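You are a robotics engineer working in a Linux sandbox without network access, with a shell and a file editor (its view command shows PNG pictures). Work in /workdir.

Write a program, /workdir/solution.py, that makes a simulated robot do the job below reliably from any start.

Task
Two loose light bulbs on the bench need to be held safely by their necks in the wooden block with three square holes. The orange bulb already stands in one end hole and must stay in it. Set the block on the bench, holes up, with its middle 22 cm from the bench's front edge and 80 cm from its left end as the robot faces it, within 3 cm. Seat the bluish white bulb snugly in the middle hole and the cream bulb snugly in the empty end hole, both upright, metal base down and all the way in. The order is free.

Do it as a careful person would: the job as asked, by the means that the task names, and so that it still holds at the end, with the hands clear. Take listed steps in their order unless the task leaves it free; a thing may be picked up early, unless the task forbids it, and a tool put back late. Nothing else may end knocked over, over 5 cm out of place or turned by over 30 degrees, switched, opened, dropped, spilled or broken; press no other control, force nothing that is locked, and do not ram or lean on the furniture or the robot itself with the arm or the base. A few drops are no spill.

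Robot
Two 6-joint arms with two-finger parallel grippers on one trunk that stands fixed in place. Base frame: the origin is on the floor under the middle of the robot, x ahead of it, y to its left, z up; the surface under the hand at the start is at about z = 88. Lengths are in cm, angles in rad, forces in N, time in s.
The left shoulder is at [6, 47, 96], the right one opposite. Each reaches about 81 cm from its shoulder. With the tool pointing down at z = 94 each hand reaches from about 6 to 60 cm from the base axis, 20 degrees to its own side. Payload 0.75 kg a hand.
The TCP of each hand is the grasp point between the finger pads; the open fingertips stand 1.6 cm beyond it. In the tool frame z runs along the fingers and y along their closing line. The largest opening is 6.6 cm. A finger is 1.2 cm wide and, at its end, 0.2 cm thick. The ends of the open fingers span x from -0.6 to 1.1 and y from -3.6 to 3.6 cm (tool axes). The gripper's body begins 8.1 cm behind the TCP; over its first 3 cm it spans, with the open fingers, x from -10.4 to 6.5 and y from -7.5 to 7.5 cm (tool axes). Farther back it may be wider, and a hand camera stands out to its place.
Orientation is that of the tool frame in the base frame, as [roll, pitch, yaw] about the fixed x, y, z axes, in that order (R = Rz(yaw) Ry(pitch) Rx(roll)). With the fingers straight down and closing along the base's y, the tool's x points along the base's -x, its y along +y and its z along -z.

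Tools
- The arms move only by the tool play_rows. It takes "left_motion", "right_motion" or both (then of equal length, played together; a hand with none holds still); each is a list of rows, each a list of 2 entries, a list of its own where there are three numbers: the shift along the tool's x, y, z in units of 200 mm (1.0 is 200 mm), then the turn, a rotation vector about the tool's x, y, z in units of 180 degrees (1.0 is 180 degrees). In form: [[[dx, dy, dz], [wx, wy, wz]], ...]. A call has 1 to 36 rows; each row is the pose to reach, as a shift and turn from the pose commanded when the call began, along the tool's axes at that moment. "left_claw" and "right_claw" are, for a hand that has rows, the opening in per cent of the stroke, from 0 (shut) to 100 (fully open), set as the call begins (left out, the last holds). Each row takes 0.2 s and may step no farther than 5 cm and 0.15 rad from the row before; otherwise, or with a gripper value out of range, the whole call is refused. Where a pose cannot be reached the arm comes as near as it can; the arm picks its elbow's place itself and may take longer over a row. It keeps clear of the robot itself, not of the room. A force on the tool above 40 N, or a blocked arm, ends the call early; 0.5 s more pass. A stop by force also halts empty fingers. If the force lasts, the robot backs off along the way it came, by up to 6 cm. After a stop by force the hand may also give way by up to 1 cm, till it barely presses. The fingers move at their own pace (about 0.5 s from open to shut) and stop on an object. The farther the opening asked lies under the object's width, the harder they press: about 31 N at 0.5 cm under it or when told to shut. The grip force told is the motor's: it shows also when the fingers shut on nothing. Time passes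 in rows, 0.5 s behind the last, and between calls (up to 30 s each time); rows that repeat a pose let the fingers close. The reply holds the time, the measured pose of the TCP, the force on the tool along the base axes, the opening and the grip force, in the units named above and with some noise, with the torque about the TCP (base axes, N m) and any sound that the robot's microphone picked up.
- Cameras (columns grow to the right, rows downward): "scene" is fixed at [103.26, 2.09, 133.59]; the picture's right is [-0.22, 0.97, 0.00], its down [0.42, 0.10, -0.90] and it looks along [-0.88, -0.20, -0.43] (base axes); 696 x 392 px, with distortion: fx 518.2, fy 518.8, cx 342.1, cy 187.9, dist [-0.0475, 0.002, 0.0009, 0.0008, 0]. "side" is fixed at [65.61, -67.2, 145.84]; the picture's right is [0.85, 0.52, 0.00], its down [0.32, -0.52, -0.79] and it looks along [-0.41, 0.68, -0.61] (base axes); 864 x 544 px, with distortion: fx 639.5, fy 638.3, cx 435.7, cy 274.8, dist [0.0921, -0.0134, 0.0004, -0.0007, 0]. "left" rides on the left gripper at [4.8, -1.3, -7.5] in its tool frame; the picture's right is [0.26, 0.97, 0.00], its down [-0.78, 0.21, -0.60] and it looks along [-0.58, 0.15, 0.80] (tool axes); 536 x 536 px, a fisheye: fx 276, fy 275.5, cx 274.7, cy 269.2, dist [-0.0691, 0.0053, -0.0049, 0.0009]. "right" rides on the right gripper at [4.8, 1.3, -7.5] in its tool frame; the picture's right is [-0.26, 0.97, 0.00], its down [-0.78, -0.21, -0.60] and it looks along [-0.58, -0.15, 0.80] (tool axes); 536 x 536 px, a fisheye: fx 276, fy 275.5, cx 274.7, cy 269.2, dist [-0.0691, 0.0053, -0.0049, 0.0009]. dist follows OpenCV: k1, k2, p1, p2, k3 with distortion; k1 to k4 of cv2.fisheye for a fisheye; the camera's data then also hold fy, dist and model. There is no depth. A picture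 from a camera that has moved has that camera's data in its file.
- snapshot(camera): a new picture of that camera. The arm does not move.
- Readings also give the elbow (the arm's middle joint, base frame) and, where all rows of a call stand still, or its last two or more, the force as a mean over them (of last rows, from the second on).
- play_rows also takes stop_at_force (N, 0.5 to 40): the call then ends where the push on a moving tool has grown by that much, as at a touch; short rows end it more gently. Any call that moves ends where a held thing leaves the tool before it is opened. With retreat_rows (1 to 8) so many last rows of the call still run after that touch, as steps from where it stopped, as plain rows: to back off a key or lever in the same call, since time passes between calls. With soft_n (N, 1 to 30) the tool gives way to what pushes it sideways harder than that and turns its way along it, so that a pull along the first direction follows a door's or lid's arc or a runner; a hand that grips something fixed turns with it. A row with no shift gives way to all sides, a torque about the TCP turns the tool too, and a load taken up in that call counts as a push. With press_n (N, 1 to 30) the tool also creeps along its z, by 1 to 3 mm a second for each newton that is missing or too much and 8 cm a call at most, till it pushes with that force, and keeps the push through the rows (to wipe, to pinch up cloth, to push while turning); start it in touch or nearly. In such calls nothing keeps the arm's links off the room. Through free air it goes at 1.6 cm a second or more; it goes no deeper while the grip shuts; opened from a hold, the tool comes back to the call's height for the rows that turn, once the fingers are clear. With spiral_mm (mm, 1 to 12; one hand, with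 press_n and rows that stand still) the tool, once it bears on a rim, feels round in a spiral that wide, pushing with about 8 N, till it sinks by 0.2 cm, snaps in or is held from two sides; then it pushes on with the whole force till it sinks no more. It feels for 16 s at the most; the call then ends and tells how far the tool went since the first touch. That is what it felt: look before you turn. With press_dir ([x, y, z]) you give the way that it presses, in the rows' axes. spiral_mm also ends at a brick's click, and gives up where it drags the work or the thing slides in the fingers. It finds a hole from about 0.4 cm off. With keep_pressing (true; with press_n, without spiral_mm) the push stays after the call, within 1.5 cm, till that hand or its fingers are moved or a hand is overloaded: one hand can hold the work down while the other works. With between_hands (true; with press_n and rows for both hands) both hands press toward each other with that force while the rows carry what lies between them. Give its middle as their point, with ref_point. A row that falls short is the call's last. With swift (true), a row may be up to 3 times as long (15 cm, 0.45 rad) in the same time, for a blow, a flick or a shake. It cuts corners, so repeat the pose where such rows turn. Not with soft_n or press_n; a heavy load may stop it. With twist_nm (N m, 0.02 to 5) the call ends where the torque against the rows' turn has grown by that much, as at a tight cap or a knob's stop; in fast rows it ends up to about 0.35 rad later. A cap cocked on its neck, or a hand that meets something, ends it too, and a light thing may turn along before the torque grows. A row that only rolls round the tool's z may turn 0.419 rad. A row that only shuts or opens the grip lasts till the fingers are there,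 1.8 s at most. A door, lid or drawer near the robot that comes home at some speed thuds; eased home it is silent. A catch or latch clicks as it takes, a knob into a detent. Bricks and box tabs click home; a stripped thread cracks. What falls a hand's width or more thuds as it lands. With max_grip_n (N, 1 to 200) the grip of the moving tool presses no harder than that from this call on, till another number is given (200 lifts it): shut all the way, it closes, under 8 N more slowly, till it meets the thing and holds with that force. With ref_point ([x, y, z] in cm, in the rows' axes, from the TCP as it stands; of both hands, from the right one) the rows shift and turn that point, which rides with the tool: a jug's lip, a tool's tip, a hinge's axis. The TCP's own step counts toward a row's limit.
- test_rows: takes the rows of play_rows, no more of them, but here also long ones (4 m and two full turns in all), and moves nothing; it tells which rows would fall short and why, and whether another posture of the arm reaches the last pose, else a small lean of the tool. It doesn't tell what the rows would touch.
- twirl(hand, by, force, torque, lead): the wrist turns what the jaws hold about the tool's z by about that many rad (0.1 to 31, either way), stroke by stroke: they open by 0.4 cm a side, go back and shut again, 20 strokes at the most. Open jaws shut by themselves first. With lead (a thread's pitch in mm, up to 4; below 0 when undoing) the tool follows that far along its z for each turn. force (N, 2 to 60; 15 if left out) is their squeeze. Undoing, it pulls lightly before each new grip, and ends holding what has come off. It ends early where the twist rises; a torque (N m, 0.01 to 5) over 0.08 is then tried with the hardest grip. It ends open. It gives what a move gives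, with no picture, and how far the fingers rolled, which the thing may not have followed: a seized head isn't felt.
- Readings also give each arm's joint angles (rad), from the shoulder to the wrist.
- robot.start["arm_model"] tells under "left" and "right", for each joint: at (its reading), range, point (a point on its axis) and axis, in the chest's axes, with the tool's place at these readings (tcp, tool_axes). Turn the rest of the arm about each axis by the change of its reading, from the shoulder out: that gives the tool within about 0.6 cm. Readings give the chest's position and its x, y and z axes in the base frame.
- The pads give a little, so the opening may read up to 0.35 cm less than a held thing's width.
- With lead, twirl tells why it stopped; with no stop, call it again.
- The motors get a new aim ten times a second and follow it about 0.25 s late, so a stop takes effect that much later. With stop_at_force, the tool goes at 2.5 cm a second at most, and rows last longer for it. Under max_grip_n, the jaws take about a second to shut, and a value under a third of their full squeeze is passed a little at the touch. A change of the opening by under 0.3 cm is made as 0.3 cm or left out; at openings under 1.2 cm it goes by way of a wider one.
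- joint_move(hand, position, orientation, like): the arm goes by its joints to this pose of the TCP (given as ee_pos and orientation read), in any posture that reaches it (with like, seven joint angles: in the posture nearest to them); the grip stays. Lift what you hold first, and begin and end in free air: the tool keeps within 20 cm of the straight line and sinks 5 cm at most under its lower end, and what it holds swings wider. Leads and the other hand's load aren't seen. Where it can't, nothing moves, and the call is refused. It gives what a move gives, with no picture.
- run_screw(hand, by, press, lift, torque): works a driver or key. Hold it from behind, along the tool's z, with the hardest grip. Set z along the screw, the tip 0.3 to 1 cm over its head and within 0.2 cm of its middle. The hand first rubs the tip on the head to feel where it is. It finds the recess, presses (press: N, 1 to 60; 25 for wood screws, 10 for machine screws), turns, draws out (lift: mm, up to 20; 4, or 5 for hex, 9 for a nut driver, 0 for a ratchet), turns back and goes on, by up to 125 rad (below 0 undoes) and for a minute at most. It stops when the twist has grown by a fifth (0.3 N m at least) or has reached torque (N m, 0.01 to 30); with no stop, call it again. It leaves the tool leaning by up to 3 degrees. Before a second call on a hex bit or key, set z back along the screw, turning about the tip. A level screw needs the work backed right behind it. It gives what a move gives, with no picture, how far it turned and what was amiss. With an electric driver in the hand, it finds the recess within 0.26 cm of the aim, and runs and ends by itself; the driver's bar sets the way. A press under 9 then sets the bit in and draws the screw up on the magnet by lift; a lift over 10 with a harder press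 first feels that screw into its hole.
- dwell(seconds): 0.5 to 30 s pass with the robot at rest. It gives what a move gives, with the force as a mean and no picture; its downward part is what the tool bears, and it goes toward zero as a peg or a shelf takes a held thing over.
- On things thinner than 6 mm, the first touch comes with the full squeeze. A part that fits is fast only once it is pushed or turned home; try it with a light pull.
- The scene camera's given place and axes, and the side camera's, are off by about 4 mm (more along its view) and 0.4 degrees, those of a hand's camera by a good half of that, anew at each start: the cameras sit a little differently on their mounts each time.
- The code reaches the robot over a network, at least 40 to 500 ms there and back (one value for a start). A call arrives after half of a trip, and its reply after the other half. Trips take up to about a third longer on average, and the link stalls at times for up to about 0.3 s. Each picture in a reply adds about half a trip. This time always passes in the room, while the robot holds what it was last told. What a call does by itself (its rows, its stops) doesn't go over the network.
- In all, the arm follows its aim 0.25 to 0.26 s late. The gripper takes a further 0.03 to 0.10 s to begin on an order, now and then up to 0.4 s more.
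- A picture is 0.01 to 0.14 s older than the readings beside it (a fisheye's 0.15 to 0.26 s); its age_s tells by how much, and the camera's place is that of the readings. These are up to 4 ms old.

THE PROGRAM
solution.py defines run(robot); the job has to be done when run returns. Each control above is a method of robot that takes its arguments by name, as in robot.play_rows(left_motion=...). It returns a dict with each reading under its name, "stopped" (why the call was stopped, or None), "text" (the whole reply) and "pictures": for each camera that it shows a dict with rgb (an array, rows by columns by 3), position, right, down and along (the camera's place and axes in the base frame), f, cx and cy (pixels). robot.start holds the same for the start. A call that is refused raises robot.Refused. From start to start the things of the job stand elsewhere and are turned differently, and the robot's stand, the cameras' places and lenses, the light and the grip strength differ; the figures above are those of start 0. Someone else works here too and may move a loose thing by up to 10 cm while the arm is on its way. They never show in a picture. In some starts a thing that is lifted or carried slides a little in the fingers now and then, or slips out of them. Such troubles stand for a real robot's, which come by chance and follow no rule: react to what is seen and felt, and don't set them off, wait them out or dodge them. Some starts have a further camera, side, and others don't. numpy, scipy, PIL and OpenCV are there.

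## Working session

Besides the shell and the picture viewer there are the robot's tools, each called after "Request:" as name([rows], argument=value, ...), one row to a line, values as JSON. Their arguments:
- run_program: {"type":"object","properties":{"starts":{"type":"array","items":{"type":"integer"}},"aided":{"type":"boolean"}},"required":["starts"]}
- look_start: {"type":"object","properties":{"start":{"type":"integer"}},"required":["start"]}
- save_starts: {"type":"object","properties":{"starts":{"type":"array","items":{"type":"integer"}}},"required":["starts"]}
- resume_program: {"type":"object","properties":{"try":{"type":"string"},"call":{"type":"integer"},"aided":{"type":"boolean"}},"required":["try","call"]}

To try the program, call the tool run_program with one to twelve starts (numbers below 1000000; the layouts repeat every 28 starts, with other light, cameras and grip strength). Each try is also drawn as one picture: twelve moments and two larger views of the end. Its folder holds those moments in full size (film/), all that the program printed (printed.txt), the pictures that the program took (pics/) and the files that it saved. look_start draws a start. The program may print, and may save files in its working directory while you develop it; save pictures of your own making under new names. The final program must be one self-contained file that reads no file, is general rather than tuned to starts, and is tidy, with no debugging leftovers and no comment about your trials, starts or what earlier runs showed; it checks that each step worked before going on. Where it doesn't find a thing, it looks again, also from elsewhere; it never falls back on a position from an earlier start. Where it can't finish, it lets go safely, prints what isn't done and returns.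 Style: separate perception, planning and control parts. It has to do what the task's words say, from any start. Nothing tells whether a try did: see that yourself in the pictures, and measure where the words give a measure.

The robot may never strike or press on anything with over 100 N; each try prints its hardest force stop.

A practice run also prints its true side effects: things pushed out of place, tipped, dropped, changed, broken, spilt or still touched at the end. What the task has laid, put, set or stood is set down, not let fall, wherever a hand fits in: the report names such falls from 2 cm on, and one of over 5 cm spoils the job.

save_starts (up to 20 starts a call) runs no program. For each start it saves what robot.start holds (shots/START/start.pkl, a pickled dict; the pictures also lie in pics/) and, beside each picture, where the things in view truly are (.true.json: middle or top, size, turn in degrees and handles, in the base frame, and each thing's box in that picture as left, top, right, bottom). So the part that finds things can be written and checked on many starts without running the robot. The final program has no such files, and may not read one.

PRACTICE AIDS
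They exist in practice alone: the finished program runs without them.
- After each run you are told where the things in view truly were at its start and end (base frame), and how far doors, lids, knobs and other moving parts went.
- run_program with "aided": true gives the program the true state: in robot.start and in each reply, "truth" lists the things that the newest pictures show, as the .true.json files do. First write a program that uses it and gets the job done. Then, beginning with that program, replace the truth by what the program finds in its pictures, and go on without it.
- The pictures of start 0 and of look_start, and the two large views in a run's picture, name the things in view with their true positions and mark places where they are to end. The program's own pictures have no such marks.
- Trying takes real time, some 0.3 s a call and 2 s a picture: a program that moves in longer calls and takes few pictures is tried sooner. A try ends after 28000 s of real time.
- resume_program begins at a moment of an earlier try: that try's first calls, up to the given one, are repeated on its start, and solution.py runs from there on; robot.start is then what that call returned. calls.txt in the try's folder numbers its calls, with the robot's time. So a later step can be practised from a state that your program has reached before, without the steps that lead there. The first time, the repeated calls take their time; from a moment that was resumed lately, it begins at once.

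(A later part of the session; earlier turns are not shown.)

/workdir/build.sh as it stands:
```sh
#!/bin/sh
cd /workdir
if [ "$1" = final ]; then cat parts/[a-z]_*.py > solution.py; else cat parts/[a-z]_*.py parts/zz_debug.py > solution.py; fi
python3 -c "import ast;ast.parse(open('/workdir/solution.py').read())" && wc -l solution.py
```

```bash
cd /workdir && cat parts/g_job.py
```

```text
# ======================================================================================
# The job
# ======================================================================================

TASKS = {"block": "setting the block at its place", "bluish": "seating the bluish white bulb",
         "cream": "seating the cream bulb", "orange": "keeping the orange bulb in its hole"}
MOST_ROUNDS, MOST_REPEATS = 45, 5
SEARCH_SPOTS = [("left", 42, 12), ("right", 42, -22), ("left", 42, -8), ("right", 46, -4),
                ("left", 36, 30), ("right", 36, -40), ("left", 55, 10), ("right", 56, -25)]


class Job:
    """Looks, plans, takes the plan's first step, and so on till nothing is left to do."""

    def __init__(self, robot):
        self.machine = Machine(robot)
        self.arms = self.machine.arms
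        self.world = World(self.arms, self.machine.fixed_cameras)
        self.parked = set()
        self.planned_for = {}
        self.bench_measured = False
        self.steps_taken = 0
        self.tried, self.setbacks = [], []

    @property
    def goal(self):
        return goal_of(**self.world.edges)

    def plan(self, **options):
        planner = Planner(self.arms, self.goal, self.steps_taken, self.setbacks)
        return planner.plan(self.world.things, self.world.grip, **options)

    # ---- moving and looking ----

    def tool(self, hand):
        return self.world.true_tool(hand, self.machine.tool(hand))

    def grip_of(self, hand):
        return self.world.grip if self.world.grip and self.world.grip.hand == hand else None

    def by_nearness(self, point):
        return sorted(HANDS, key=lambda hand: (hand in self.parked, norm(self.arms[hand].shoulder - point)))

    def move(self, hand, waypoints, speed, corrections=1):
        self.parked.discard(hand)
        try:
            self.machine.follow(hand, [self.world.told_tool(hand, pose) for pose in waypoints], speed, corrections)
        finally:
            if self.grip_of(hand):
                self.world.carry(self.machine.tool(hand))

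    def route(self, hand, end):
        grip = self.grip_of(hand)
        things = without(self.world.things, grip and grip.name)
        _, waypoints = plan_route(self.arms[hand], self.tool(hand), end, things, grip and grip.in_hand)
        if waypoints is None:
            raise Trouble("there is no free way for the arm")
        return waypoints[1:]

    def travel(self, hand, end):
        """Take the empty hand anywhere, with the other one out of its way."""
        self.park(*set(HANDS) - {hand})
        self.move(hand, self.route(hand, end), FAST)

    def park(self, *hands):
        for hand in hands:
            if hand not in self.parked:
                self.move(hand, self.route(hand, parking_pose(self.arms[hand])), FAST, corrections=0)
                self.parked.add(hand)

    def look(self, camera):
        return self.world.update(self.machine.view(camera), camera)

    def look_from_afar(self):
        """Look with each fixed camera; returns the names that they show."""
        return set().union(*map(self.look, self.machine.fixed_cameras))

    def seek_from_afar(self):
        for camera in self.machine.fixed_cameras:
            if self.world.missing:
                self.look(camera)

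    def go_to_look(self, hand, point, distance, tilt=25 * DEG):
        """Bring the hand's camera over a point; False if that is out of its reach."""
        pose = look_pose(self.arms[hand], np.asarray(point, float), distance, tilt)
        if pose is not None:
            self.travel(hand, pose)
        return pose is not None

    def watch(self, hand, *needed, slack=1.5):
        """Look with the hand, and make sure that the things are still where the plan has them."""
        seen = self.look(hand)
        if not seen >= set(needed):
            seen |= self.look(hand)
        held = self.world.grip and self.world.grip.name
        self.world.missing |= set(needed) - seen - {held}
        self.seek_from_afar()
        unseen = self.world.missing | set(needed) - seen
        if unseen:
            raise Trouble(f"not seen where expected: {', '.join(sorted(unseen))}")
        for name, pose in without(self.planned_for, held).items():
            now = self.world.things[name]
            if differs(now, pose, slack, 20 * DEG) or name == "block" and abs(wrapped(now.yaw - pose.yaw)) > 8 * DEG:
                raise Trouble(f"elsewhere than planned for: {name}")

    def close_in(self, hand, aim, needed, way, tolerance):
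        """Move and look by turns, till the tool is in line with the pose that aim gives for the things
        as seen. Along the way that the tool goes next, it may be a little off."""
        for _ in range(4):
            self.move(hand, [aim()], SLOW, corrections=2)
            self.watch(hand, *needed)
            miss = aim() - self.tool(hand)
            off = max(norm(np.cross(miss[:3], way)), abs(miss[:3] @ way) / 3)
            if off < tolerance and norm(miss[3:]) < 3 * DEG:
                return
        if off > 2.5 * tolerance:
            raise Trouble("the hand doesn't get to its aim")

    # ---- finding the things and the goal ----

    def find_missing(self):
        """Look with the fixed cameras, then with the hands from place to place, till all is found."""
        self.seek_from_afar()
        if self.world.missing and self.world.grip:
            self.put_aside()
        if self.world.missing:
            self.park(*HANDS)
            self.seek_from_afar()
        last_seen = [(self.by_nearness(pose.p)[0], *pose.p[:2])
                     for name, pose in self.world.things.items() if name in self.world.missing]
        for hand, x, y in last_seen + SEARCH_SPOTS:
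            if self.world.missing and self.go_to_look(hand, [x, y, BENCH_Z + 4], 30):
                self.look(hand)
        if self.world.missing:
            raise Trouble(f"not found: {', '.join(sorted(self.world.missing))}")

    def sight_edge(self, name, near, distance):
        if not self.go_to_look("left", near, distance, 10 * DEG):
            return None, None
        view = self.machine.view("left")
        self.world.aim(view, "left")
        view.balance_on(near + level_grid((2, 24), (-35, -2), 0.7, 0))
        return view, find_bench_edge(view, name, near)

    def measure_edge(self, name, places):
        """Find an edge of the bench from high up at one of the places, and again from closer by."""
        for x, y in places:
            view, far = self.sight_edge(name, np.array([x, y, BENCH_Z]), 38)
            if far is None:
                continue
            self.world.add_edge(name, far)
            self.world.update(view, "left", [name])
            for distance in (20, 28):
                view, near = self.sight_edge(name, self.world.edges[name].p, distance)
                if near is not None and norm(near.p - far.p) < 4 and name in self.world.update(view, "left", [name]):
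                    return
        raise Trouble(f"the bench's {name} is not found")

    def measure_bench(self):
        """Find the things, check the left hand against those that it can see, and measure the bench with it."""
        self.look_from_afar()
        self.find_missing()
        bulbs = [self.world.things[name].p for name in HOLE_OF]
        if self.go_to_look("left", min(bulbs, key=lambda p: norm(p - self.arms["left"].shoulder)), 22, 30 * DEG):
            self.look("left")
        self.measure_edge("front", [(30, 5), (30, 20), (36, 10)])
        self.measure_edge("corner", [(self.world.edges["front"].p[0], y) for y in (85, 70, 100)])
        self.bench_measured = True

    # ---- the steps ----

    def take(self, step):
        """Grip the step's thing, steering by the hand's camera."""
        hand, name = step.hand, step.name
        planned, self.tried = self.world.things[name], [step.take]

        def aim(distance):
            now = self.world.things[name]
            tool = now @ planned.inverse() @ step.take if name == "block" else step.take.shifted(now.p - planned.p)
            return tool.backed(distance)

        self.travel(hand, hovering(aim(BACK_OFF)))
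        self.watch(hand, name, slack=1.0)
        self.move(hand, [aim(BACK_OFF)], CARRY)
        self.watch(hand, name)
        self.close_in(hand, partial(aim, 3.8), [name], step.take.z, 0.22)
        self.move(hand, [aim(1.8)], SLOW)
        self.move(hand, [aim(0)], SLOW)
        self.machine.set_jaws(hand, 0, BLOCK_GRIP_N if name == "block" else BULB_GRIP_N)
        in_hand = self.tool(hand).inverse() @ self.world.things[name]
        self.world.grip = Grip(hand, name, in_hand if name == "block" else in_hand.shifted([0, -in_hand.p[1], 0]))
        if not self.holding():
            raise Trouble(f"the grip missed: {name}")

    def holding(self):
        least, most = GRIP_WIDTHS[self.world.grip.name]
        return least < self.machine.opening(self.world.grip.hand) < most

    def let_go(self):
        """Open the hand, draw it back, and see that the thing has stayed."""
        hand, name = self.world.grip.hand, self.world.grip.name
        self.steps_taken += 1
        self.world.release()
        self.world.missing.add(name)
        self.machine.set_jaws(hand, 100, BLOCK_GRIP_N)
        self.move(hand, [self.tool(hand).backed(BACK_OFF)], SLOW, corrections=0)
        self.look(hand)

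    def lift_bulb(self, step):
        self.take(step)
        self.watch(step.hand, step.name)
        self.move(step.hand, [self.tool(step.hand).shifted(CARRY_HEIGHT * UP)], SLOW)
        self.watch(step.hand, step.name)

    def put_bulb(self, step):
        """Carry the held bulb over its place, line it up, lower it till it stands, and let go."""
        hand, name, place = step.hand, step.name, step.path[-1]
        seat = is_seated({**self.world.things, name: place}, name)
        needed, depth = ([name, "block"], BLOCK_HEIGHT - PLATE) if seat else ([name], 0)
        self.tried = [place @ step.in_hand.inverse()]

        def target():
            return Pose(seated_bulb(self.world.things["block"], name).p, place.R) if seat else place

        def aim(height):
            if differs(self.world.grip.in_hand, step.in_hand, 1.0, 8 * DEG):
                raise Trouble("the bulb has slid in the fingers")
            return target().shifted(height * UP) @ self.world.grip.in_hand.inverse()

        def in_hole():
            offset = foot_of(self.world.things[name]) - foot_of(target())
            return seat and offset[2] < depth - 0.3 and norm(offset[:2]) < 0.9

        if not in_hole():
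            for leg in in_legs([self.tool(hand), *self.route(hand, aim(depth + CARRY_HEIGHT))]):
                self.move(hand, leg, CARRY)
                self.watch(hand, name)
                aim(0)
            self.close_in(hand, partial(aim, depth + 0.9), needed, UP, 0.15 if seat else 0.4)
        if seat:
            if not in_hole():
                self.move(hand, [aim(depth + 0.2)], SLOW)
            self.move(hand, [aim(depth - 0.8)], SLOW)
            self.watch(hand, *needed)
            if not in_hole():
                raise Trouble("the bulb's base didn't enter the hole")
        self.move(hand, [aim(0.5)], SLOW)
        for _ in range(3):
            self.move(hand, [aim(-0.15 if seat else -0.35)], SLOW, corrections=0)
            self.watch(hand, *needed)
            way_left = bulb_height(self.world.things[name]) - bulb_height(target())
            if way_left < 0.15:
                break
        if way_left > 0.6 or differs(self.world.things[name], target(), 1.5, 7 * DEG):
            raise Trouble("the bulb doesn't come to rest as it should")
        self.let_go()

    def put_aside(self):
        """Stand the held bulb on a free place of the bench."""
        steps = self.plan(only_put_aside=True)
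        if not steps:
            raise Trouble("there is no place for the bulb")
        missing, self.world.missing, self.planned_for = self.world.missing, set(), {}
        try:
            self.put_bulb(steps[0])
        finally:
            self.world.missing |= missing

    def drag_block(self, step):
        """Slide the block along the bench by one of its collars."""
        self.take(step)
        hand, hold = step.hand, self.world.grip.in_hand.inverse()
        self.planned_for = {name: pose for name, pose in self.world.things.items()
                            if name != "block" and not is_seated(self.world.things, name)}
        for leg in in_legs([self.world.things["block"], *step.path]):
            self.move(hand, [block @ hold for block in leg], 1.5 * SLOW)
            self.watch(hand)
            if not self.holding():
                raise Trouble("the block slipped out")
        miss = step.path[-1].p - self.world.things["block"].p
        if 0.3 < norm(miss) < 3:
            self.move(hand, [self.tool(hand).shifted(miss)], SLOW)
        self.let_go()

    def recover(self):
        """After trouble: draw a bulb that is still held out of the block, or an empty hand back, and look."""
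        grip = self.world.grip
        if grip and (grip.name == "block" or not self.holding()):
            self.let_go()
        elif grip:
            bulb = self.world.things[grip.name]
            rise = BLOCK_HEIGHT + 1.3 - bulb_height(bulb)
            if over_block(self.world.things["block"], bulb) and rise > 0.5:
                self.move(grip.hand, [self.tool(grip.hand).shifted(rise * UP)], SLOW)
        else:
            for hand in HANDS:
                if hand_gap(self.tool(hand), balls_of(self.world.things)) < 1.0:
                    self.move(hand, [self.tool(hand).backed(BACK_OFF / 2)], SLOW, corrections=0)
        self.look_from_afar()

    # ---- the whole ----

    def check_result(self):
        """Look the block over from close by, clear the hands, and look once more."""
        block = self.world.things["block"].p
        unseen = set(THINGS)
        for hand in self.by_nearness(block):
            if unseen and self.go_to_look(hand, block + 4 * UP, 28, 30 * DEG):
                unseen -= self.look(hand)
        self.park(*HANDS)
        unseen -= self.look_from_afar()
        self.world.missing |= unseen
        return not self.world.missing and not undone(self.world.things, self.goal)

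    def next_round(self):
        """Do the next thing that is due; True once all is done."""
        self.tried = []
        if not self.bench_measured:
            self.measure_bench()
        self.find_missing()
        grip = self.world.grip
        if not grip and not undone(self.world.things, self.goal):
            return self.check_result()
        self.planned_for = dict(self.world.things)
        steps = self.plan()
        if not steps:
            self.world.missing |= set(undone(self.world.things, self.goal)) - {grip and grip.name}
            raise Trouble("there is no way to reach the things")
        if steps[0].name == "block":
            self.drag_block(steps[0])
        else:
            if not grip:
                self.lift_bulb(steps[0])
            self.put_bulb(steps[0])
        self.look(self.machine.fixed_cameras[0])
        return False

    def lower_held(self):
        """Lower the hand till it or what it holds is on the bench."""
        hand, name = self.world.grip.hand, self.world.grip.name
        height = 0 if name == "block" else min(bulb_height(self.world.things[name]), hand_height(self.tool(hand)))
        self.move(hand, [self.tool(hand).shifted(-height * UP)], SLOW)

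    def give_up(self):
        """Set down what is held, clear the hands, and tell what isn't done."""
        for release in (self.put_aside, self.lower_held, self.let_go):
            if self.world.grip:
                with suppress(Exception):
                    release()
        for hand in HANDS:
            with suppress(Exception):
                self.park(hand)
        left = self.world.missing | set(undone(self.world.things, self.goal) if self.bench_measured else THINGS)
        tasks = ", ".join(TASKS[name] for name in sorted(left))
        print(f"Not done, or not seen to be done: {tasks or 'the last check'}.")

    def run(self):
        troubles = Counter()
        for _ in range(MOST_ROUNDS):
            try:
                if self.next_round():
                    print("Done: the bulbs are seated and the block is at its place.")
                    return
            except Exception as trouble:
                print(f"Planning anew: {trouble}.")
                troubles[str(trouble)] += 1
                if troubles[str(trouble)] > 1:
                    self.setbacks += self.tried
                with suppress(Exception):
                    self.recover()
                if max(troubles.values()) > MOST_REPEATS:
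                    break
        self.give_up()


def run(robot):
    Job(robot).run()
```

```bash
cd /workdir && cat parts/e_plan.py
```

```text
# ======================================================================================
# Planning: what an arm reaches and what a hand touches
# ======================================================================================

EASY_REACH, WORKING_REACH, FULL_REACH = 49.0, 58.5, 59.8
WRIST_PITCH_RANGE, FOREARM_ROLL_LIMIT, WRIST_ROLL_LIMIT = (0.22, 2.16), 2.4, 2.98
HAND_BODY = np.array([  # rail, camera, bracket and wrist: low and high corner, one side of y
    [[-3.2, 0, -10.5], [3.2, 7.7, -7.5]], [[3.0, 0, -9.5], [6.5, 2.6, -6.8]],
    [[-10.8, 0, -15.0], [-3.0, 2.8, -7.5]], [[-3.5, 0, -23.0], [3.5, 4.0, -10.5]]])


def limit_cost(*margins):
    """0 while all margins are over 1, rising steeply under that, and infinite from 0 down."""
    margin = np.min(margins, axis=0)
    return np.where(margin > 0, 4 * np.clip(1 - margin, 0, 1) ** 2, np.inf)


def strain(arm, tools, reach=WORKING_REACH):
    """0 for an easy pose, more for a stretched or twisted arm, infinite beyond its limits."""
    wrists = arm.wrists(tools)
    forearm_roll, pitch, wrist_roll = np.abs(np.moveaxis(arm.postures(tools)[..., 3:], -1, 0))
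    return ((np.maximum(norm(wrists) - EASY_REACH, 0) / 7) ** 2 + 2 * np.maximum(0.6 - pitch, 0)
            + 0.1 * forearm_roll ** 2 + 0.03 * wrist_roll ** 2
            + limit_cost((reach - norm(wrists)) / 3, (norm(wrists[..., :2]) - 12) / 3,
                         (pitch - WRIST_PITCH_RANGE[0]) / 0.2, (WRIST_PITCH_RANGE[1] - pitch) / 0.15,
                         (FOREARM_ROLL_LIMIT - forearm_roll) / 0.4, (WRIST_ROLL_LIMIT - wrist_roll) / 0.2))


def can_follow(arm, tools):
    """Whether the arm can go along these close poses without a joint flipping over."""
    reach = max(FULL_REACH, norm(arm.wrists(tools[0])) + 0.3)
    smooth = np.all(np.abs(np.diff(arm.postures(tools)[:, 3:], axis=0)) < 0.7)
    return smooth and np.all(np.isfinite(strain(arm, tools, reach))[3:])


@cache
def hand_boxes(opening):
    cuts = [1.9, 0.6, -0.8, -2.2, -3.6, -5.2, -7.5]
    slices = []
    for front, rear in zip(cuts, cuts[1:]):
        depth = min(1.6 - (front + rear) / 2, 7.0)
        slices.append([[-0.6 - 0.2 * depth, opening / 2, rear],
                       [0.9 + 0.3 * depth, opening / 2 + 0.35 + 0.33 * depth, front]])
    return np.concatenate([slices, HAND_BODY])


def hand_height(tools, opening=FULL_OPENING):
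    """How far the hand's lowest point is over the bench."""
    up = tools.R[..., 2, :].copy()
    up[..., 1] = -np.abs(up[..., 1])
    return tools.p[..., 2] - BENCH_Z + (hand_boxes(opening) * up[..., None, None, :]).min(-2).sum(-1).min(-1)


def hand_gap(tools, balls, opening=FULL_OPENING):
    """The least distance between the hand and the balls."""
    centres = tools.local(balls[:, :3])[..., None, :]
    centres[..., 1] = np.abs(centres[..., 1])
    low, high = hand_boxes(opening).swapaxes(0, 1)
    outside = np.maximum(np.maximum(low - centres, centres - high), 0)
    return (np.sqrt(np.einsum("...i,...i", outside, outside).min(-1)) - balls[:, 3]).min(-1, initial=np.inf)


def ball_gap(moving, balls):
    """The least distance between each set of moving balls and the other balls."""
    distances = norm(moving[..., None, :3] - balls[:, :3]) - moving[..., 3:] - balls[:, 3]
    return distances.min((-1, -2), initial=np.inf)


def bulb_height(bulbs):
    """How far a bulb's lowest point is over the bench."""
    balls = bulb_balls(bulbs)
    return (balls[..., 2] - balls[..., 3]).min(-1) - BENCH_Z


def tightness(gap):
    return 0.6 * np.maximum(2 - gap, 0) ** 2 + limit_cost((gap + 0.1) / 0.5)


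def awkwardness(arm, sweeps, balls):
    """The cost of each row of tool poses: how strained the arm is and how near the hand comes to things."""
    cost = strain(arm, sweeps).max(-1) + limit_cost(hand_height(sweeps).min(-1) / 0.5)
    possible = np.isfinite(cost)
    cost[possible] += tightness(hand_gap(sweeps[possible], balls).min(-1))
    return cost


# ======================================================================================
# Planning: routes
# ======================================================================================

CLEAR_HEIGHT = PLATE + PROFILE[-1, 0] + 2.5
CARRY_HEIGHT, SAFE_FALL = 1.5, 5.0
SIGHT_IN_TOOL = unit([-0.25, 0, 1])


def route_gap(tools, things, in_hand):
    """How near the hand, and the bulb in it, come to the things and the bench at each pose."""
    balls = balls_of(things)
    gap = np.minimum(hand_gap(tools, balls), hand_height(tools) + 1.5)
    if in_hand is None:
        return gap
    bulbs = tools @ in_hand
    return np.min([gap, ball_gap(bulb_balls(bulbs), balls) + 0.7, bulb_height(bulbs) + 1.5], 0)


def route_choices(arm, start, end, in_hand):
    """Ways between two poses, the lowest first: an empty hand goes over everything, a bulb needn't."""
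    def at_least(tools, height):
        lowest = hand_height(tools)
        if in_hand is not None:
            lowest = np.minimum(lowest, bulb_height(tools @ in_hand))
        return tools.shifted(np.maximum(height - lowest, 0)[..., None] * UP)

    if in_hand is None and norm(end.p - start.p) < 8:
        yield [start, end]
    low = [] if in_hand is None else [CARRY_HEIGHT, BLOCK_HEIGHT + CARRY_HEIGHT]
    for height in low + [CLEAR_HEIGHT + extra for extra in (0, 4, 8, 13)]:
        a, b = at_least(start, height), at_least(end, height)
        middles = [along_path([a, b], 6, 0.3), arm.tools(np.linspace(arm.postures(a), arm.postures(b), 9))]
        for distance, azimuth in itertools.product((5, 9, 14) if height in low else (), np.arange(0, 360, 30) * DEG):
            aside = distance * level(azimuth)
            middles.append([a, Pose([*b.p[:2], a.p[2]] + aside, b.R), b.shifted(aside), b])
            middles.append([a, (a + (b - a) / 2).shifted(aside), b])
        for middle in middles:
            yield [start, *at_least(along_path(middle, 20, 0.3), height), end]


def plan_route(arm, start, end, things, in_hand=None):
    """The cost and the waypoints of the way that best combines being short, low and clear of the things."""
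    ample = min(2.5, route_gap(stacked([start, end]), things, in_hand).min())
    least = min(ample - 0.3, 0.3)
    best_cost, best = np.inf, None
    for waypoints in route_choices(arm, start, end, in_hand):
        tools = along_path(waypoints, 1.5, 0.12)
        cost = 0.02 * (norm(np.diff(tools.p, axis=0)).sum() - norm(end.p - start.p))
        if in_hand is not None:
            heights = bulb_height(tools @ in_hand)
            cost += 0.04 * np.mean(heights) + 0.4 * max(heights.max() - SAFE_FALL, 0)
        if cost < best_cost and can_follow(arm, tools):
            gap = route_gap(tools, things, in_hand).min()
            cost += np.inf if gap < least else max(ample - gap, 0) ** 2 / max(gap, 0.3)
            if cost < best_cost:
                best_cost, best = cost, waypoints
        if best_cost < 0.35:
            break
    return best_cost, best


def in_legs(waypoints, length=13.0):
    """A path cut into legs, between which there is time for a look."""
    poses = along_path(waypoints, 1.0, 0.1)
    return [list(poses[leg]) for leg in np.array_split(np.arange(1, len(poses)), int(len(poses) / length) + 1)]


def hovering(tool):
    """The pose raised till the hand is over all things."""
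    return tool.shifted(np.maximum(CLEAR_HEIGHT - hand_height(tool), 0)[..., None] * UP)


def parking_pose(arm):
    heading = -np.sign(arm.shoulder[1]) * 10 * DEG
    return Pose(arm.shoulder + 28 * level(heading) + 16 * UP, pointing(heading, 15 * DEG))


def look_pose(arm, point, distance, tilt):
    """A pose over all things from which the hand's camera sees a point just beyond the fingertips,
    from this distance or more; None if there is none."""
    tilts = tilt + np.array([0, 10, -10, 20, 30]) * DEG
    tools = Pose(point, pointing(azimuth_of(point - arm.shoulder), tilts)) @ Pose(-CAMERA_IN_TOOL)
    sight = tools.R @ SIGHT_IN_TOOL
    distances = np.maximum(distance, (hand_height(tools) - CLEAR_HEIGHT) / sight[:, 2])
    tools = tools.shifted(-distances[:, None] * sight)
    cost = strain(arm, tools) + np.abs(tilts - tilt)
    return tools[np.argmin(cost)] if np.isfinite(cost.min()) else None


# ======================================================================================
# Planning: the steps of the job
# ======================================================================================

GOAL_FROM_FRONT, GOAL_FROM_LEFT, GOAL_TOLERANCE = 22.0, 80.0, 1.1
GLOBE_IN_TOOL = np.array([0.2, 0.0, -0.2])
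BULB_TILTS = np.array([45, 35, 55, 62]) * DEG
LYING_TILTS = np.array([-43, -33, -23, -14, 0, 15, 30, 45]) * DEG
BLOCK_TILTS = np.array([35, 44, 51]) * DEG
HEADINGS = Pose(np.zeros(3), turn(np.outer(np.arange(0, 360, 6) * DEG, UP)))
BACK_OFF = 7.0
SEAT_COST, STAND_COST, LAY_COST, DRAG_COST, SETBACK_COST = 2.0, 3.2, 4.5, 2.0, 2.5
MOST_STATES = 150


@dataclass
class Step:
    """Take a thing with the tool at one pose and bring it by way of a path to the last pose in it."""
    cost: float
    hand: str = None
    name: str = None
    take: Pose = None
    path: list = None
    in_hand: Pose = None


def goal_of(front, corner):
    """The block's place, with x pointing away from the bench's front edge."""
    leftward = unit(corner.p - front.p)
    inward = np.cross(leftward, UP)
    return on_bench(*(corner.p + GOAL_FROM_FRONT * inward - GOAL_FROM_LEFT * leftward)[:2], azimuth_of(inward))


def undone(things, goal):
    """The names of the things that are not yet where they belong."""
    return ([name for name in HOLE_OF if not is_seated(things, name)]
            + ["block"] * int(norm(things["block"].p - goal.p) > GOAL_TOLERANCE))


def hold_costs(arm, tools, others):
    """The cost of taking or leaving a bulb with the tool at each of these poses."""
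    backed = tools.backed(BACK_OFF)
    sweeps = stacked([tools, tools.backed(BACK_OFF / 2), backed, backed.shifted(4 * UP), tools.shifted(3.5 * UP)])
    sweeps = Pose(sweeps.p.swapaxes(0, 1), sweeps.R.swapaxes(0, 1))
    return awkwardness(arm, sweeps, balls_of(others)) + 4 * np.abs(tools.R[:, 2, 1])


def bulb_holds(bulb):
    """Sets of tool poses that grip the globe; all poses of a set give the same grip."""
    if bulb.lean < 45 * DEG:
        orientations = [(bulb @ HEADINGS).R @ pointing(0, tilt) for tilt in BULB_TILTS]
    else:
        rolls = turn(np.outer(np.array([0, 12, -12, 24, -24]) * DEG, bulb.z))
        orientations = [rolls @ pointing(azimuth_of(bulb.z) + twist * DEG, tilt)
                        for twist in (0, 20, -20, 180, 160, -160) for tilt in LYING_TILTS]
    return [Pose(bulb.p, R) @ Pose(-GLOBE_IN_TOOL) for R in orientations]


def block_holds():
    """The tool's poses in the block's frame that grip a collar from outside."""
    return stacked([Pose([x, 0, BLOCK_HEIGHT] - 1.2 * level(azimuth), pointing(azimuth, tilt))
                    for x in HOLE_OF.values() for azimuth in np.arange(4) * np.pi / 2 for tilt in BLOCK_TILTS])


class Planner:
    """Searches for the cheapest series of steps that seats the bulbs and brings the block to the goal.
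    Where reach or room is short, it takes the block or a bulb to some other place first. A step is
    worked out in drafts of rising cost, and only as long as it may still be the best."""

    def __init__(self, arms, goal, steps_taken=0, setbacks=()):
        self.arms, self.goal, self.setbacks = arms, goal, setbacks
        self.detour_cost = 0.4 * max(steps_taken - 4, 0)
        self.block_holds = block_holds()

    def plan(self, start, grip=None, only_put_aside=False):
        """The steps, beginning with any grip that a hand has. Where none do the whole job, those that
        do the most of it; None if none are of any use."""
        order, queue, visited = itertools.count(), [], set()
        lying = [name for name in HOLE_OF if start[name].lean > 45 * DEG]

        def remaining_cost(things):
            return 2.5 * len(undone(things, self.goal)) + 4 * sum(things[name] is start[name] for name in lying)

        def consider(steps, things, drafts, remaining):
            estimate = sum(step.cost for step in steps) + remaining
            if np.isfinite(estimate):
                heapq.heappush(queue, (estimate, next(order), steps, things, drafts, remaining))

        def expand(steps, choices):
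            for after, alternatives in choices:
                remaining = remaining_cost(after)
                for drafts in alternatives:
                    consider([*steps, next(drafts)], after, drafts, remaining)

        expand([], self._choices(start, grip, may_seat=not only_put_aside))
        least_remaining, best = np.inf if grip else remaining_cost(start), None
        while queue and len(visited) < MOST_STATES:
            _, _, steps, things, drafts, remaining = heapq.heappop(queue)
            key = np.round([[*pose.p, *10 * pose.z, 10 * pose.R[0, 0] * (name == "block")]
                            for name, pose in things.items()]).astype(int).tobytes()
            if key in visited:
                continue
            if draft := next(drafts, None):
                consider([*steps[:-1], draft], things, drafts, remaining)
                continue
            if only_put_aside or not undone(things, self.goal):
                return steps
            if remaining < least_remaining:
                least_remaining, best = remaining, steps
            visited.add(key)
            expand(steps, self._choices(things))
        return best

    def _distrust(self, tools):
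        """The cost of trying again where it has gone wrong with the tool at nearly these poses."""
        return sum(SETBACK_COST * (norm(tools.p - pose.p) < 3) * (norm(norm(tools.R - pose.R)) < 0.5)
                   for pose in self.setbacks)

    def _choices(self, things, grip=None, may_seat=True):
        """For each next move: the things after it, and the drafts of each way to make it."""
        for name in [grip.name] if grip else [name for name in HOLE_OF if not is_seated(things, name)]:
            others = without(things, name)
            grips = [(0, grip, None)] if grip else list(self._grips(things[name], name, others))
            places = [(SEAT_COST, seated_bulb(things["block"], name))] * may_seat
            for cost, place in places + list(self._spare_places(things[name], others)):
                cost += 0.005 * norm(place.p - things[name].p)
                after = {**things, name: place}
                yield after, [self._carry(cost + take_cost, way, take, things[name], after)
                              for take_cost, way, take in grips
                              if shows_hole(way.in_hand) or not is_seated(after, name)]
        for block in () if grip else self._block_places(things["block"]):
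            yield with_block_at(things, block), [self._drag(things, block)]

    def _grips(self, bulb, name, others):
        """The ways to take a bulb, each as its cost, the grip and the tool's pose."""
        for (hand, arm), tools in itertools.product(self.arms.items(), bulb_holds(bulb)):
            costs = hold_costs(arm, tools, others) + self._distrust(tools)
            take = tools[np.argmin(costs)]
            in_hand = take.inverse() @ bulb
            if np.isfinite(costs.min()):
                oddness = norm(in_hand.z - pointing(0, BULB_TILTS[0])[2])
                yield costs.min() + 0.6 * oddness, Grip(hand, name, in_hand), take

    def _spare_places(self, bulb, others):
        """Free places to stand a bulb, and to lay one that doesn't stand so that it is easy to take."""
        spots = [standing_bulb(self.goal.p[0] + x, y) for x, y in itertools.product((-12, -6, 0), range(-36, 37, 8))]
        balls = balls_of(others)
        yield from ((STAND_COST + self.detour_cost, spot) for spot in spots if ball_gap(bulb_balls(spot), balls) > 3)
        for arm in self.arms.values() if bulb.lean > 45 * DEG else ():
            handiest = sorted(spots, key=lambda spot: abs(norm(spot.p - arm.shoulder) - 38))
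            lying = [lying_bulb(*spot.p[:2], azimuth_of(spot.p - arm.shoulder) + side * 70 * DEG)
                     for spot in handiest for side in (1, -1)]
            free = (place for place in lying if ball_gap(bulb_balls(place), balls) > 5)
            yield from ((LAY_COST + self.detour_cost, place) for place in itertools.islice(free, 6))

    def _carry(self, cost, grip, take, bulb, after):
        yield Step(cost)
        arm, others = self.arms[grip.hand], without(after, grip.name)
        tools = after[grip.name] @ HEADINGS @ grip.in_hand.inverse()
        costs = hold_costs(arm, tools, others) + self._distrust(tools)
        leave = tools[np.argmin(costs)]
        yield Step(cost + costs.min())
        lift = (BLOCK_HEIGHT - PLATE) * is_seated(after, grip.name) + CARRY_HEIGHT
        route_cost, _ = plan_route(arm, bulb @ grip.in_hand.inverse(), leave.shifted(lift * UP), others, grip.in_hand)
        yield Step(cost + costs.min() + route_cost, grip.hand, grip.name, take, [leave @ grip.in_hand], grip.in_hand)

    def _block_places(self, block):
        lengthwise = self.goal.yaw + np.pi / 2 * np.sign(wrapped(block.yaw - self.goal.yaw))
        places = [(*self.goal.p[:2], lengthwise + twist * DEG) for twist in (0, -15, 15)]
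        places += [(self.goal.p[0] + x, y, lengthwise + twist * DEG)
                   for x, y, twist in itertools.product((-10, -4), range(-15, 20, 8), (0, -20))]
        return [on_bench(*place) for place in places if norm(place[:2] - block.p[:2]) > GOAL_TOLERANCE]

    def _block_paths(self, start, end):
        """Paths that first draw the block out from the other things at the back of the bench."""
        clear_x = self.goal.p[0] + 2
        for x in sorted({min(start.p[0], clear_x), end.p[0], self.goal.p[0] - 8}, reverse=True):
            drawn = start.shifted([x - start.p[0], 0, 0])
            yield [start, drawn, end]
            if abs(x - end.p[0]) > 2:
                yield [start, drawn, end.shifted([x - end.p[0], 0, 0]), end]

    def _drag(self, things, end):
        start = things["block"]
        detour_cost = self.detour_cost * (norm(end.p - self.goal.p) > 1)
        base_cost = DRAG_COST + 1.5 * abs(np.cos(end.yaw - self.goal.yaw)) + detour_cost
        yield Step(base_cost + 0.015 * norm(end.p - start.p))
        riders = {name: start.inverse() @ pose for name, pose in things.items()
                  if name == "block" or is_seated(things, name)}
        own, loose = balls_of(riders), balls_of(without(things, *riders))
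        paths = []
        for path in self._block_paths(start, end):
            blocks = along_path(path, 2.0, 0.12)
            travel = np.r_[0, np.cumsum(norm(np.diff(blocks.p, axis=0)))]
            gaps = np.minimum(ball_gap(placed_balls(blocks, own), loose), 10)
            gaps += max(2.2 - gaps[0], 0) * np.maximum(1 - travel / 6, 0)
            paths.append((base_cost + tightness(gaps.min() - 0.8) + 0.015 * travel[-1], path[1:], blocks))
        yield Step(min(cost for cost, _, _ in paths))
        steps = [Step(np.inf)]
        for hand, arm in self.arms.items():
            reached = np.isfinite(strain(arm, start @ self.block_holds) + strain(arm, end @ self.block_holds))
            for hold in self.block_holds[reached]:
                entry = stacked([hold.backed(BACK_OFF * share) for share in (0, 0.5, 1)])
                gripped = (own[:, 2] < BLOCK_HEIGHT) & (np.abs(own[:, 0] - hold.p[0]) < 4)
                hold_cost = 0.5 * tightness(hand_gap(entry, own[~gripped]).min()) + self._distrust(start @ hold)
                for cost, path, blocks in paths:
                    if cost + hold_cost < min(step.cost for step in steps):
                        sweep = joined([start @ entry, blocks @ hold, end @ entry])[None]
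                        total = cost + hold_cost + awkwardness(arm, sweep, loose)[0]
                        steps.append(Step(total, hand, "block", start @ hold, path))
        yield min(steps, key=lambda step: step.cost)
```

```bash
cd /workdir && cat t32.py && OMP_NUM_THREADS=1 python3 t32.py 2>&1 | tail -60
```

```text
import re,glob,numpy as np
seen=set()
for f in sorted(glob.glob('/workdir/runs/01[3-9]*/log.txt')+glob.glob('/workdir/runs/02*/log.txt')):
    name=f.split('/')[-2]; L=open(f).read().split('\n'); cur=None
    for l in L:
        if 'jaws' in l and re.search(r'jaws \w+ [45]\.',l): cur=[]; t0=int(l[5:10])
        m=re.search(r'inhand\[([^\]]*)\] ax\[([^\]]*)\]',l)
        if m and cur is not None and 'look scene' not in l and 'look side' not in l: cur.append((int(l[5:10]),np.array(m.group(1).split(),float)))
        end='SLIP' if ('held thing left' in l or 'slipped out' in l) and 'TROUBLE' in l else 'inj' if 'INJECT' in l else 'ok' if 'LET_GO' in l else None
        if end and cur:
            d=[float(np.hypot(*(p-cur[0][1])[[0,2]])) for _,p in cur]
            if max(d)>0.6 or end=='SLIP': print(name,end,'t',int(l[5:10])-t0,'first',cur[0][1][[0,2]],'last',cur[-1][1][[0,2]],' '.join(f'{t-t0}:{x:.1f}' for (t,_),x in zip(cur,d)))
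            cur=None
013_start5 ok t 26 first [ 0.15 -0.27] last [1.22 0.51] 0:0.0 3:0.1 8:1.3 14:1.3 22:1.3 26:1.3
016_start18 SLIP t 13 first [ 0.46 -0.23] last [ 0.48 -0.27] 0:0.0 3:0.0 9:0.0
017_start24 ok t 51 first [ 0.19 -0.29] last [-0.33  0.14] 0:0.0 9:0.6 21:0.5 28:0.5 34:0.6 40:0.5 46:0.6 51:0.7
017_start26 ok t 47 first [ 0.35 -0.36] last [ 0.33 -0.31] 0:0.0 3:0.0 15:0.0 20:0.0 23:0.1 23:0.9 32:0.1 38:0.0 43:0.1 47:0.1
017_start27 ok t 36 first [ 0.23 -0.2 ] last [ 0.62 -0.78] 0:0.0 3:0.0 10:0.0 15:0.3 19:0.3 23:0.5 27:0.5 31:0.7 36:0.7
018_start29 ok t 35 first [ 0.25 -0.27] last [ 0.81 -0.91] 0:0.0 3:0.1 9:0.4 14:0.5 19:0.7 23:0.8 30:0.9 35:0.9
018_start29 ok t 34 first [ 0.2  -0.24] last [ 0.59 -0.69] 0:0.0 4:0.1 9:0.1 14:0.4 20:0.6 23:0.6 29:0.6 34:0.6
018_start33 SLIP t 15 first [ 0.21 -0.48] last [ 1.52 -0.04] 0:0.0 6:1.4
019_start40 ok t 25 first [ 0.07 -0.4 ] last [ 0.97 -0.53] 0:0.0 3:0.0 9:0.8 13:0.8 15:0.8 20:0.9 23:0.9 25:0.9
020_start56 ok t 36 first [ 0.16 -0.38] last [ 0.88 -0.22] 0:0.0 3:0.7 10:0.7 15:0.8 21:0.8 26:0.8 31:0.8 36:0.7
020_start57 ok t 31 first [ 0.8  -0.17] last [0.83 0.85] 4:0.0 7:0.1 12:1.1 20:1.0 23:1.0 27:1.0 31:1.0
021_start62 SLIP t 19 first [ 0.31 -0.33] last [ 0.3  -0.41] 0:0.0 4:0.1
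022_start65 inj t 21 first [ 0.18 -0.32] last [0.86 0.01] 0:0.0 3:0.1 7:0.8 17:0.8
023_start68 ok t 24 first [ 0.38 -0.27] last [ 0.68 -0.73] 0:0.0 3:0.1 8:0.5 13:0.6 16:0.6 20:0.6 24:0.5
023_start78 SLIP t 25 first [ 0.15 -0.29] last [1.65 0.03] 0:0.0 4:0.1 9:1.4 21:1.5
```

```bash
cd /workdir && ./build.sh final && python3 - <<'E'
import ast,re,collections
src=open('solution.py').read(); t=ast.parse(src)
names=collections.Counter(re.findall(r'[A-Za-z_]\w*',src))
defs=set()
for n in ast.walk(t):
    if isinstance(n,(ast.FunctionDef,ast.ClassDef)): defs.add(n.name)
    if isinstance(n,ast.Name) and isinstance(n.ctx,ast.Store): defs.add(n.id)
    if isinstance(n,ast.Attribute) and isinstance(n.ctx,ast.Store): defs.add(n.attr)
    if isinstance(n,(ast.Import,ast.ImportFrom)):
        for a in n.names: defs.add(a.asname or a.name)
    if isinstance(n,ast.arg): defs.add(n.arg)
print('used once:',sorted(d for d in defs if names[d]<2 and not d.startswith('__')))
print(re.findall(r'(?i).*\b(?:truth|debug|pickle|open\(|start \d|trial|todo|earlier run|aided).*',src))
E
python3 -m pyflakes solution.py 2>&1 | head; grep -n "print(" solution.py; grep -n "#" solution.py | grep -v "=====" ; sed -n 1,40p solution.py
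```

```text
2149 solution.py
used once: []
[]
python3.13: No module named pyflakes
2127:        print(f"Not done, or not seen to be done: {tasks or 'the last check'}.")
2134:                    print("Done: the bulbs are seated and the block is at its place.")
2137:                print(f"Planning anew: {trouble}.")
19:# Geometry: poses and the shapes of the things
29:# The block's frame lies under its middle, x along its length towards the orange bulb.
36:# A bulb's frame lies in the centre of its globe, z pointing away from the metal base.
39:PROFILE = np.array([  # height over the foot, radius
45:UPRIGHT, LYING_LEAN, RAISED_LEAN = 10 * DEG, 78 * DEG, 104 * DEG  # the last with the base on something
303:# Geometry: the arms
361:# Perception: pictures
366:FINGER_HULL = np.array([  # x, y beyond the pad, z in the tool's frame
370:FINGER_SILHOUETTES = np.array([  # of the open finger nearer to the camera, and of the other
476:# Perception: outlines of the things, and fitting them to a picture's edges
480:NEAR_REACH = 5  # pixels
755:# Perception: finding things of which nothing is known yet
763:GLASS = {  # the least and the most warmth and greenness
962:# Perception: keeping track of the things and of the hands' true places
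1288:# Planning: what an arm reaches and what a hand touches
1293:HAND_BODY = np.array([  # rail, camera, bracket and wrist: low and high corner, one side of y
1374:# Planning: routes
1464:# Planning: the steps of the job
1677:# Control
1680:FAST, CARRY, SLOW = 2.6, 1.6, 0.7  # cm a row
1774:# The job
1805:    # ---- moving and looking ----
1891:    # ---- finding the things and the goal ----
1942:    # ---- the steps ----
2073:    # ---- the whole ----
"""Seat two light bulbs in a wooden block and set the block at its place on the bench.

The parts, in order: geometry, perception, planning, control, and the job itself.
Lengths are in cm, angles in rad, and places in the robot's base frame.
"""
import heapq
import itertools
from collections import Counter
from contextlib import suppress
from dataclasses import dataclass
from functools import cache, partial

import cv2
import numpy as np
from scipy import ndimage
from scipy.spatial.transform import Rotation

# ======================================================================================
# Geometry: poses and the shapes of the things
# ======================================================================================

HANDS = ("left", "right")
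UP = np.array([0.0, 0.0, 1.0])
DEG = np.pi / 180
BENCH_Z = 88.0
FULL_OPENING = 6.6
CAMERA_IN_TOOL = np.array([4.8, 0, -7.5])

# The block's frame lies under its middle, x along its length towards the orange bulb.
BLOCK_LENGTH, BLOCK_WIDTH, BLOCK_HEIGHT, PLATE = 24.0, 6.0, 2.8, 0.5
COLLAR, HOLE = 5.9, 3.1
HOLE_OF = {"cream": -8.0, "bluish": 0.0, "orange": 8.0}
BLOCK_BALLS = np.array([[x + a, b, 1.6, 1.3] for x in HOLE_OF.values()
                        for a in (-1.8, 0, 1.8) for b in (-1.8, 0, 1.8) if a or b])

# A bulb's frame lies in the centre of its globe, z pointing away from the metal base.
GLOBE, GLOBE_HEIGHT = 2.95, 7.85
BASE_RADIUS, BASE_LENGTH, FOOT_RADIUS, FOOT_CHAMFER = 1.25, 2.66, 1.16, 0.12
PROFILE = np.array([  # height over the foot, radius
    [2.7, 1.25], [3.85, 1.48], [4.8, 1.86], [5.85, 2.37], [6.55, 2.7], [7.3, 2.92], [8.0, 3.02],
```

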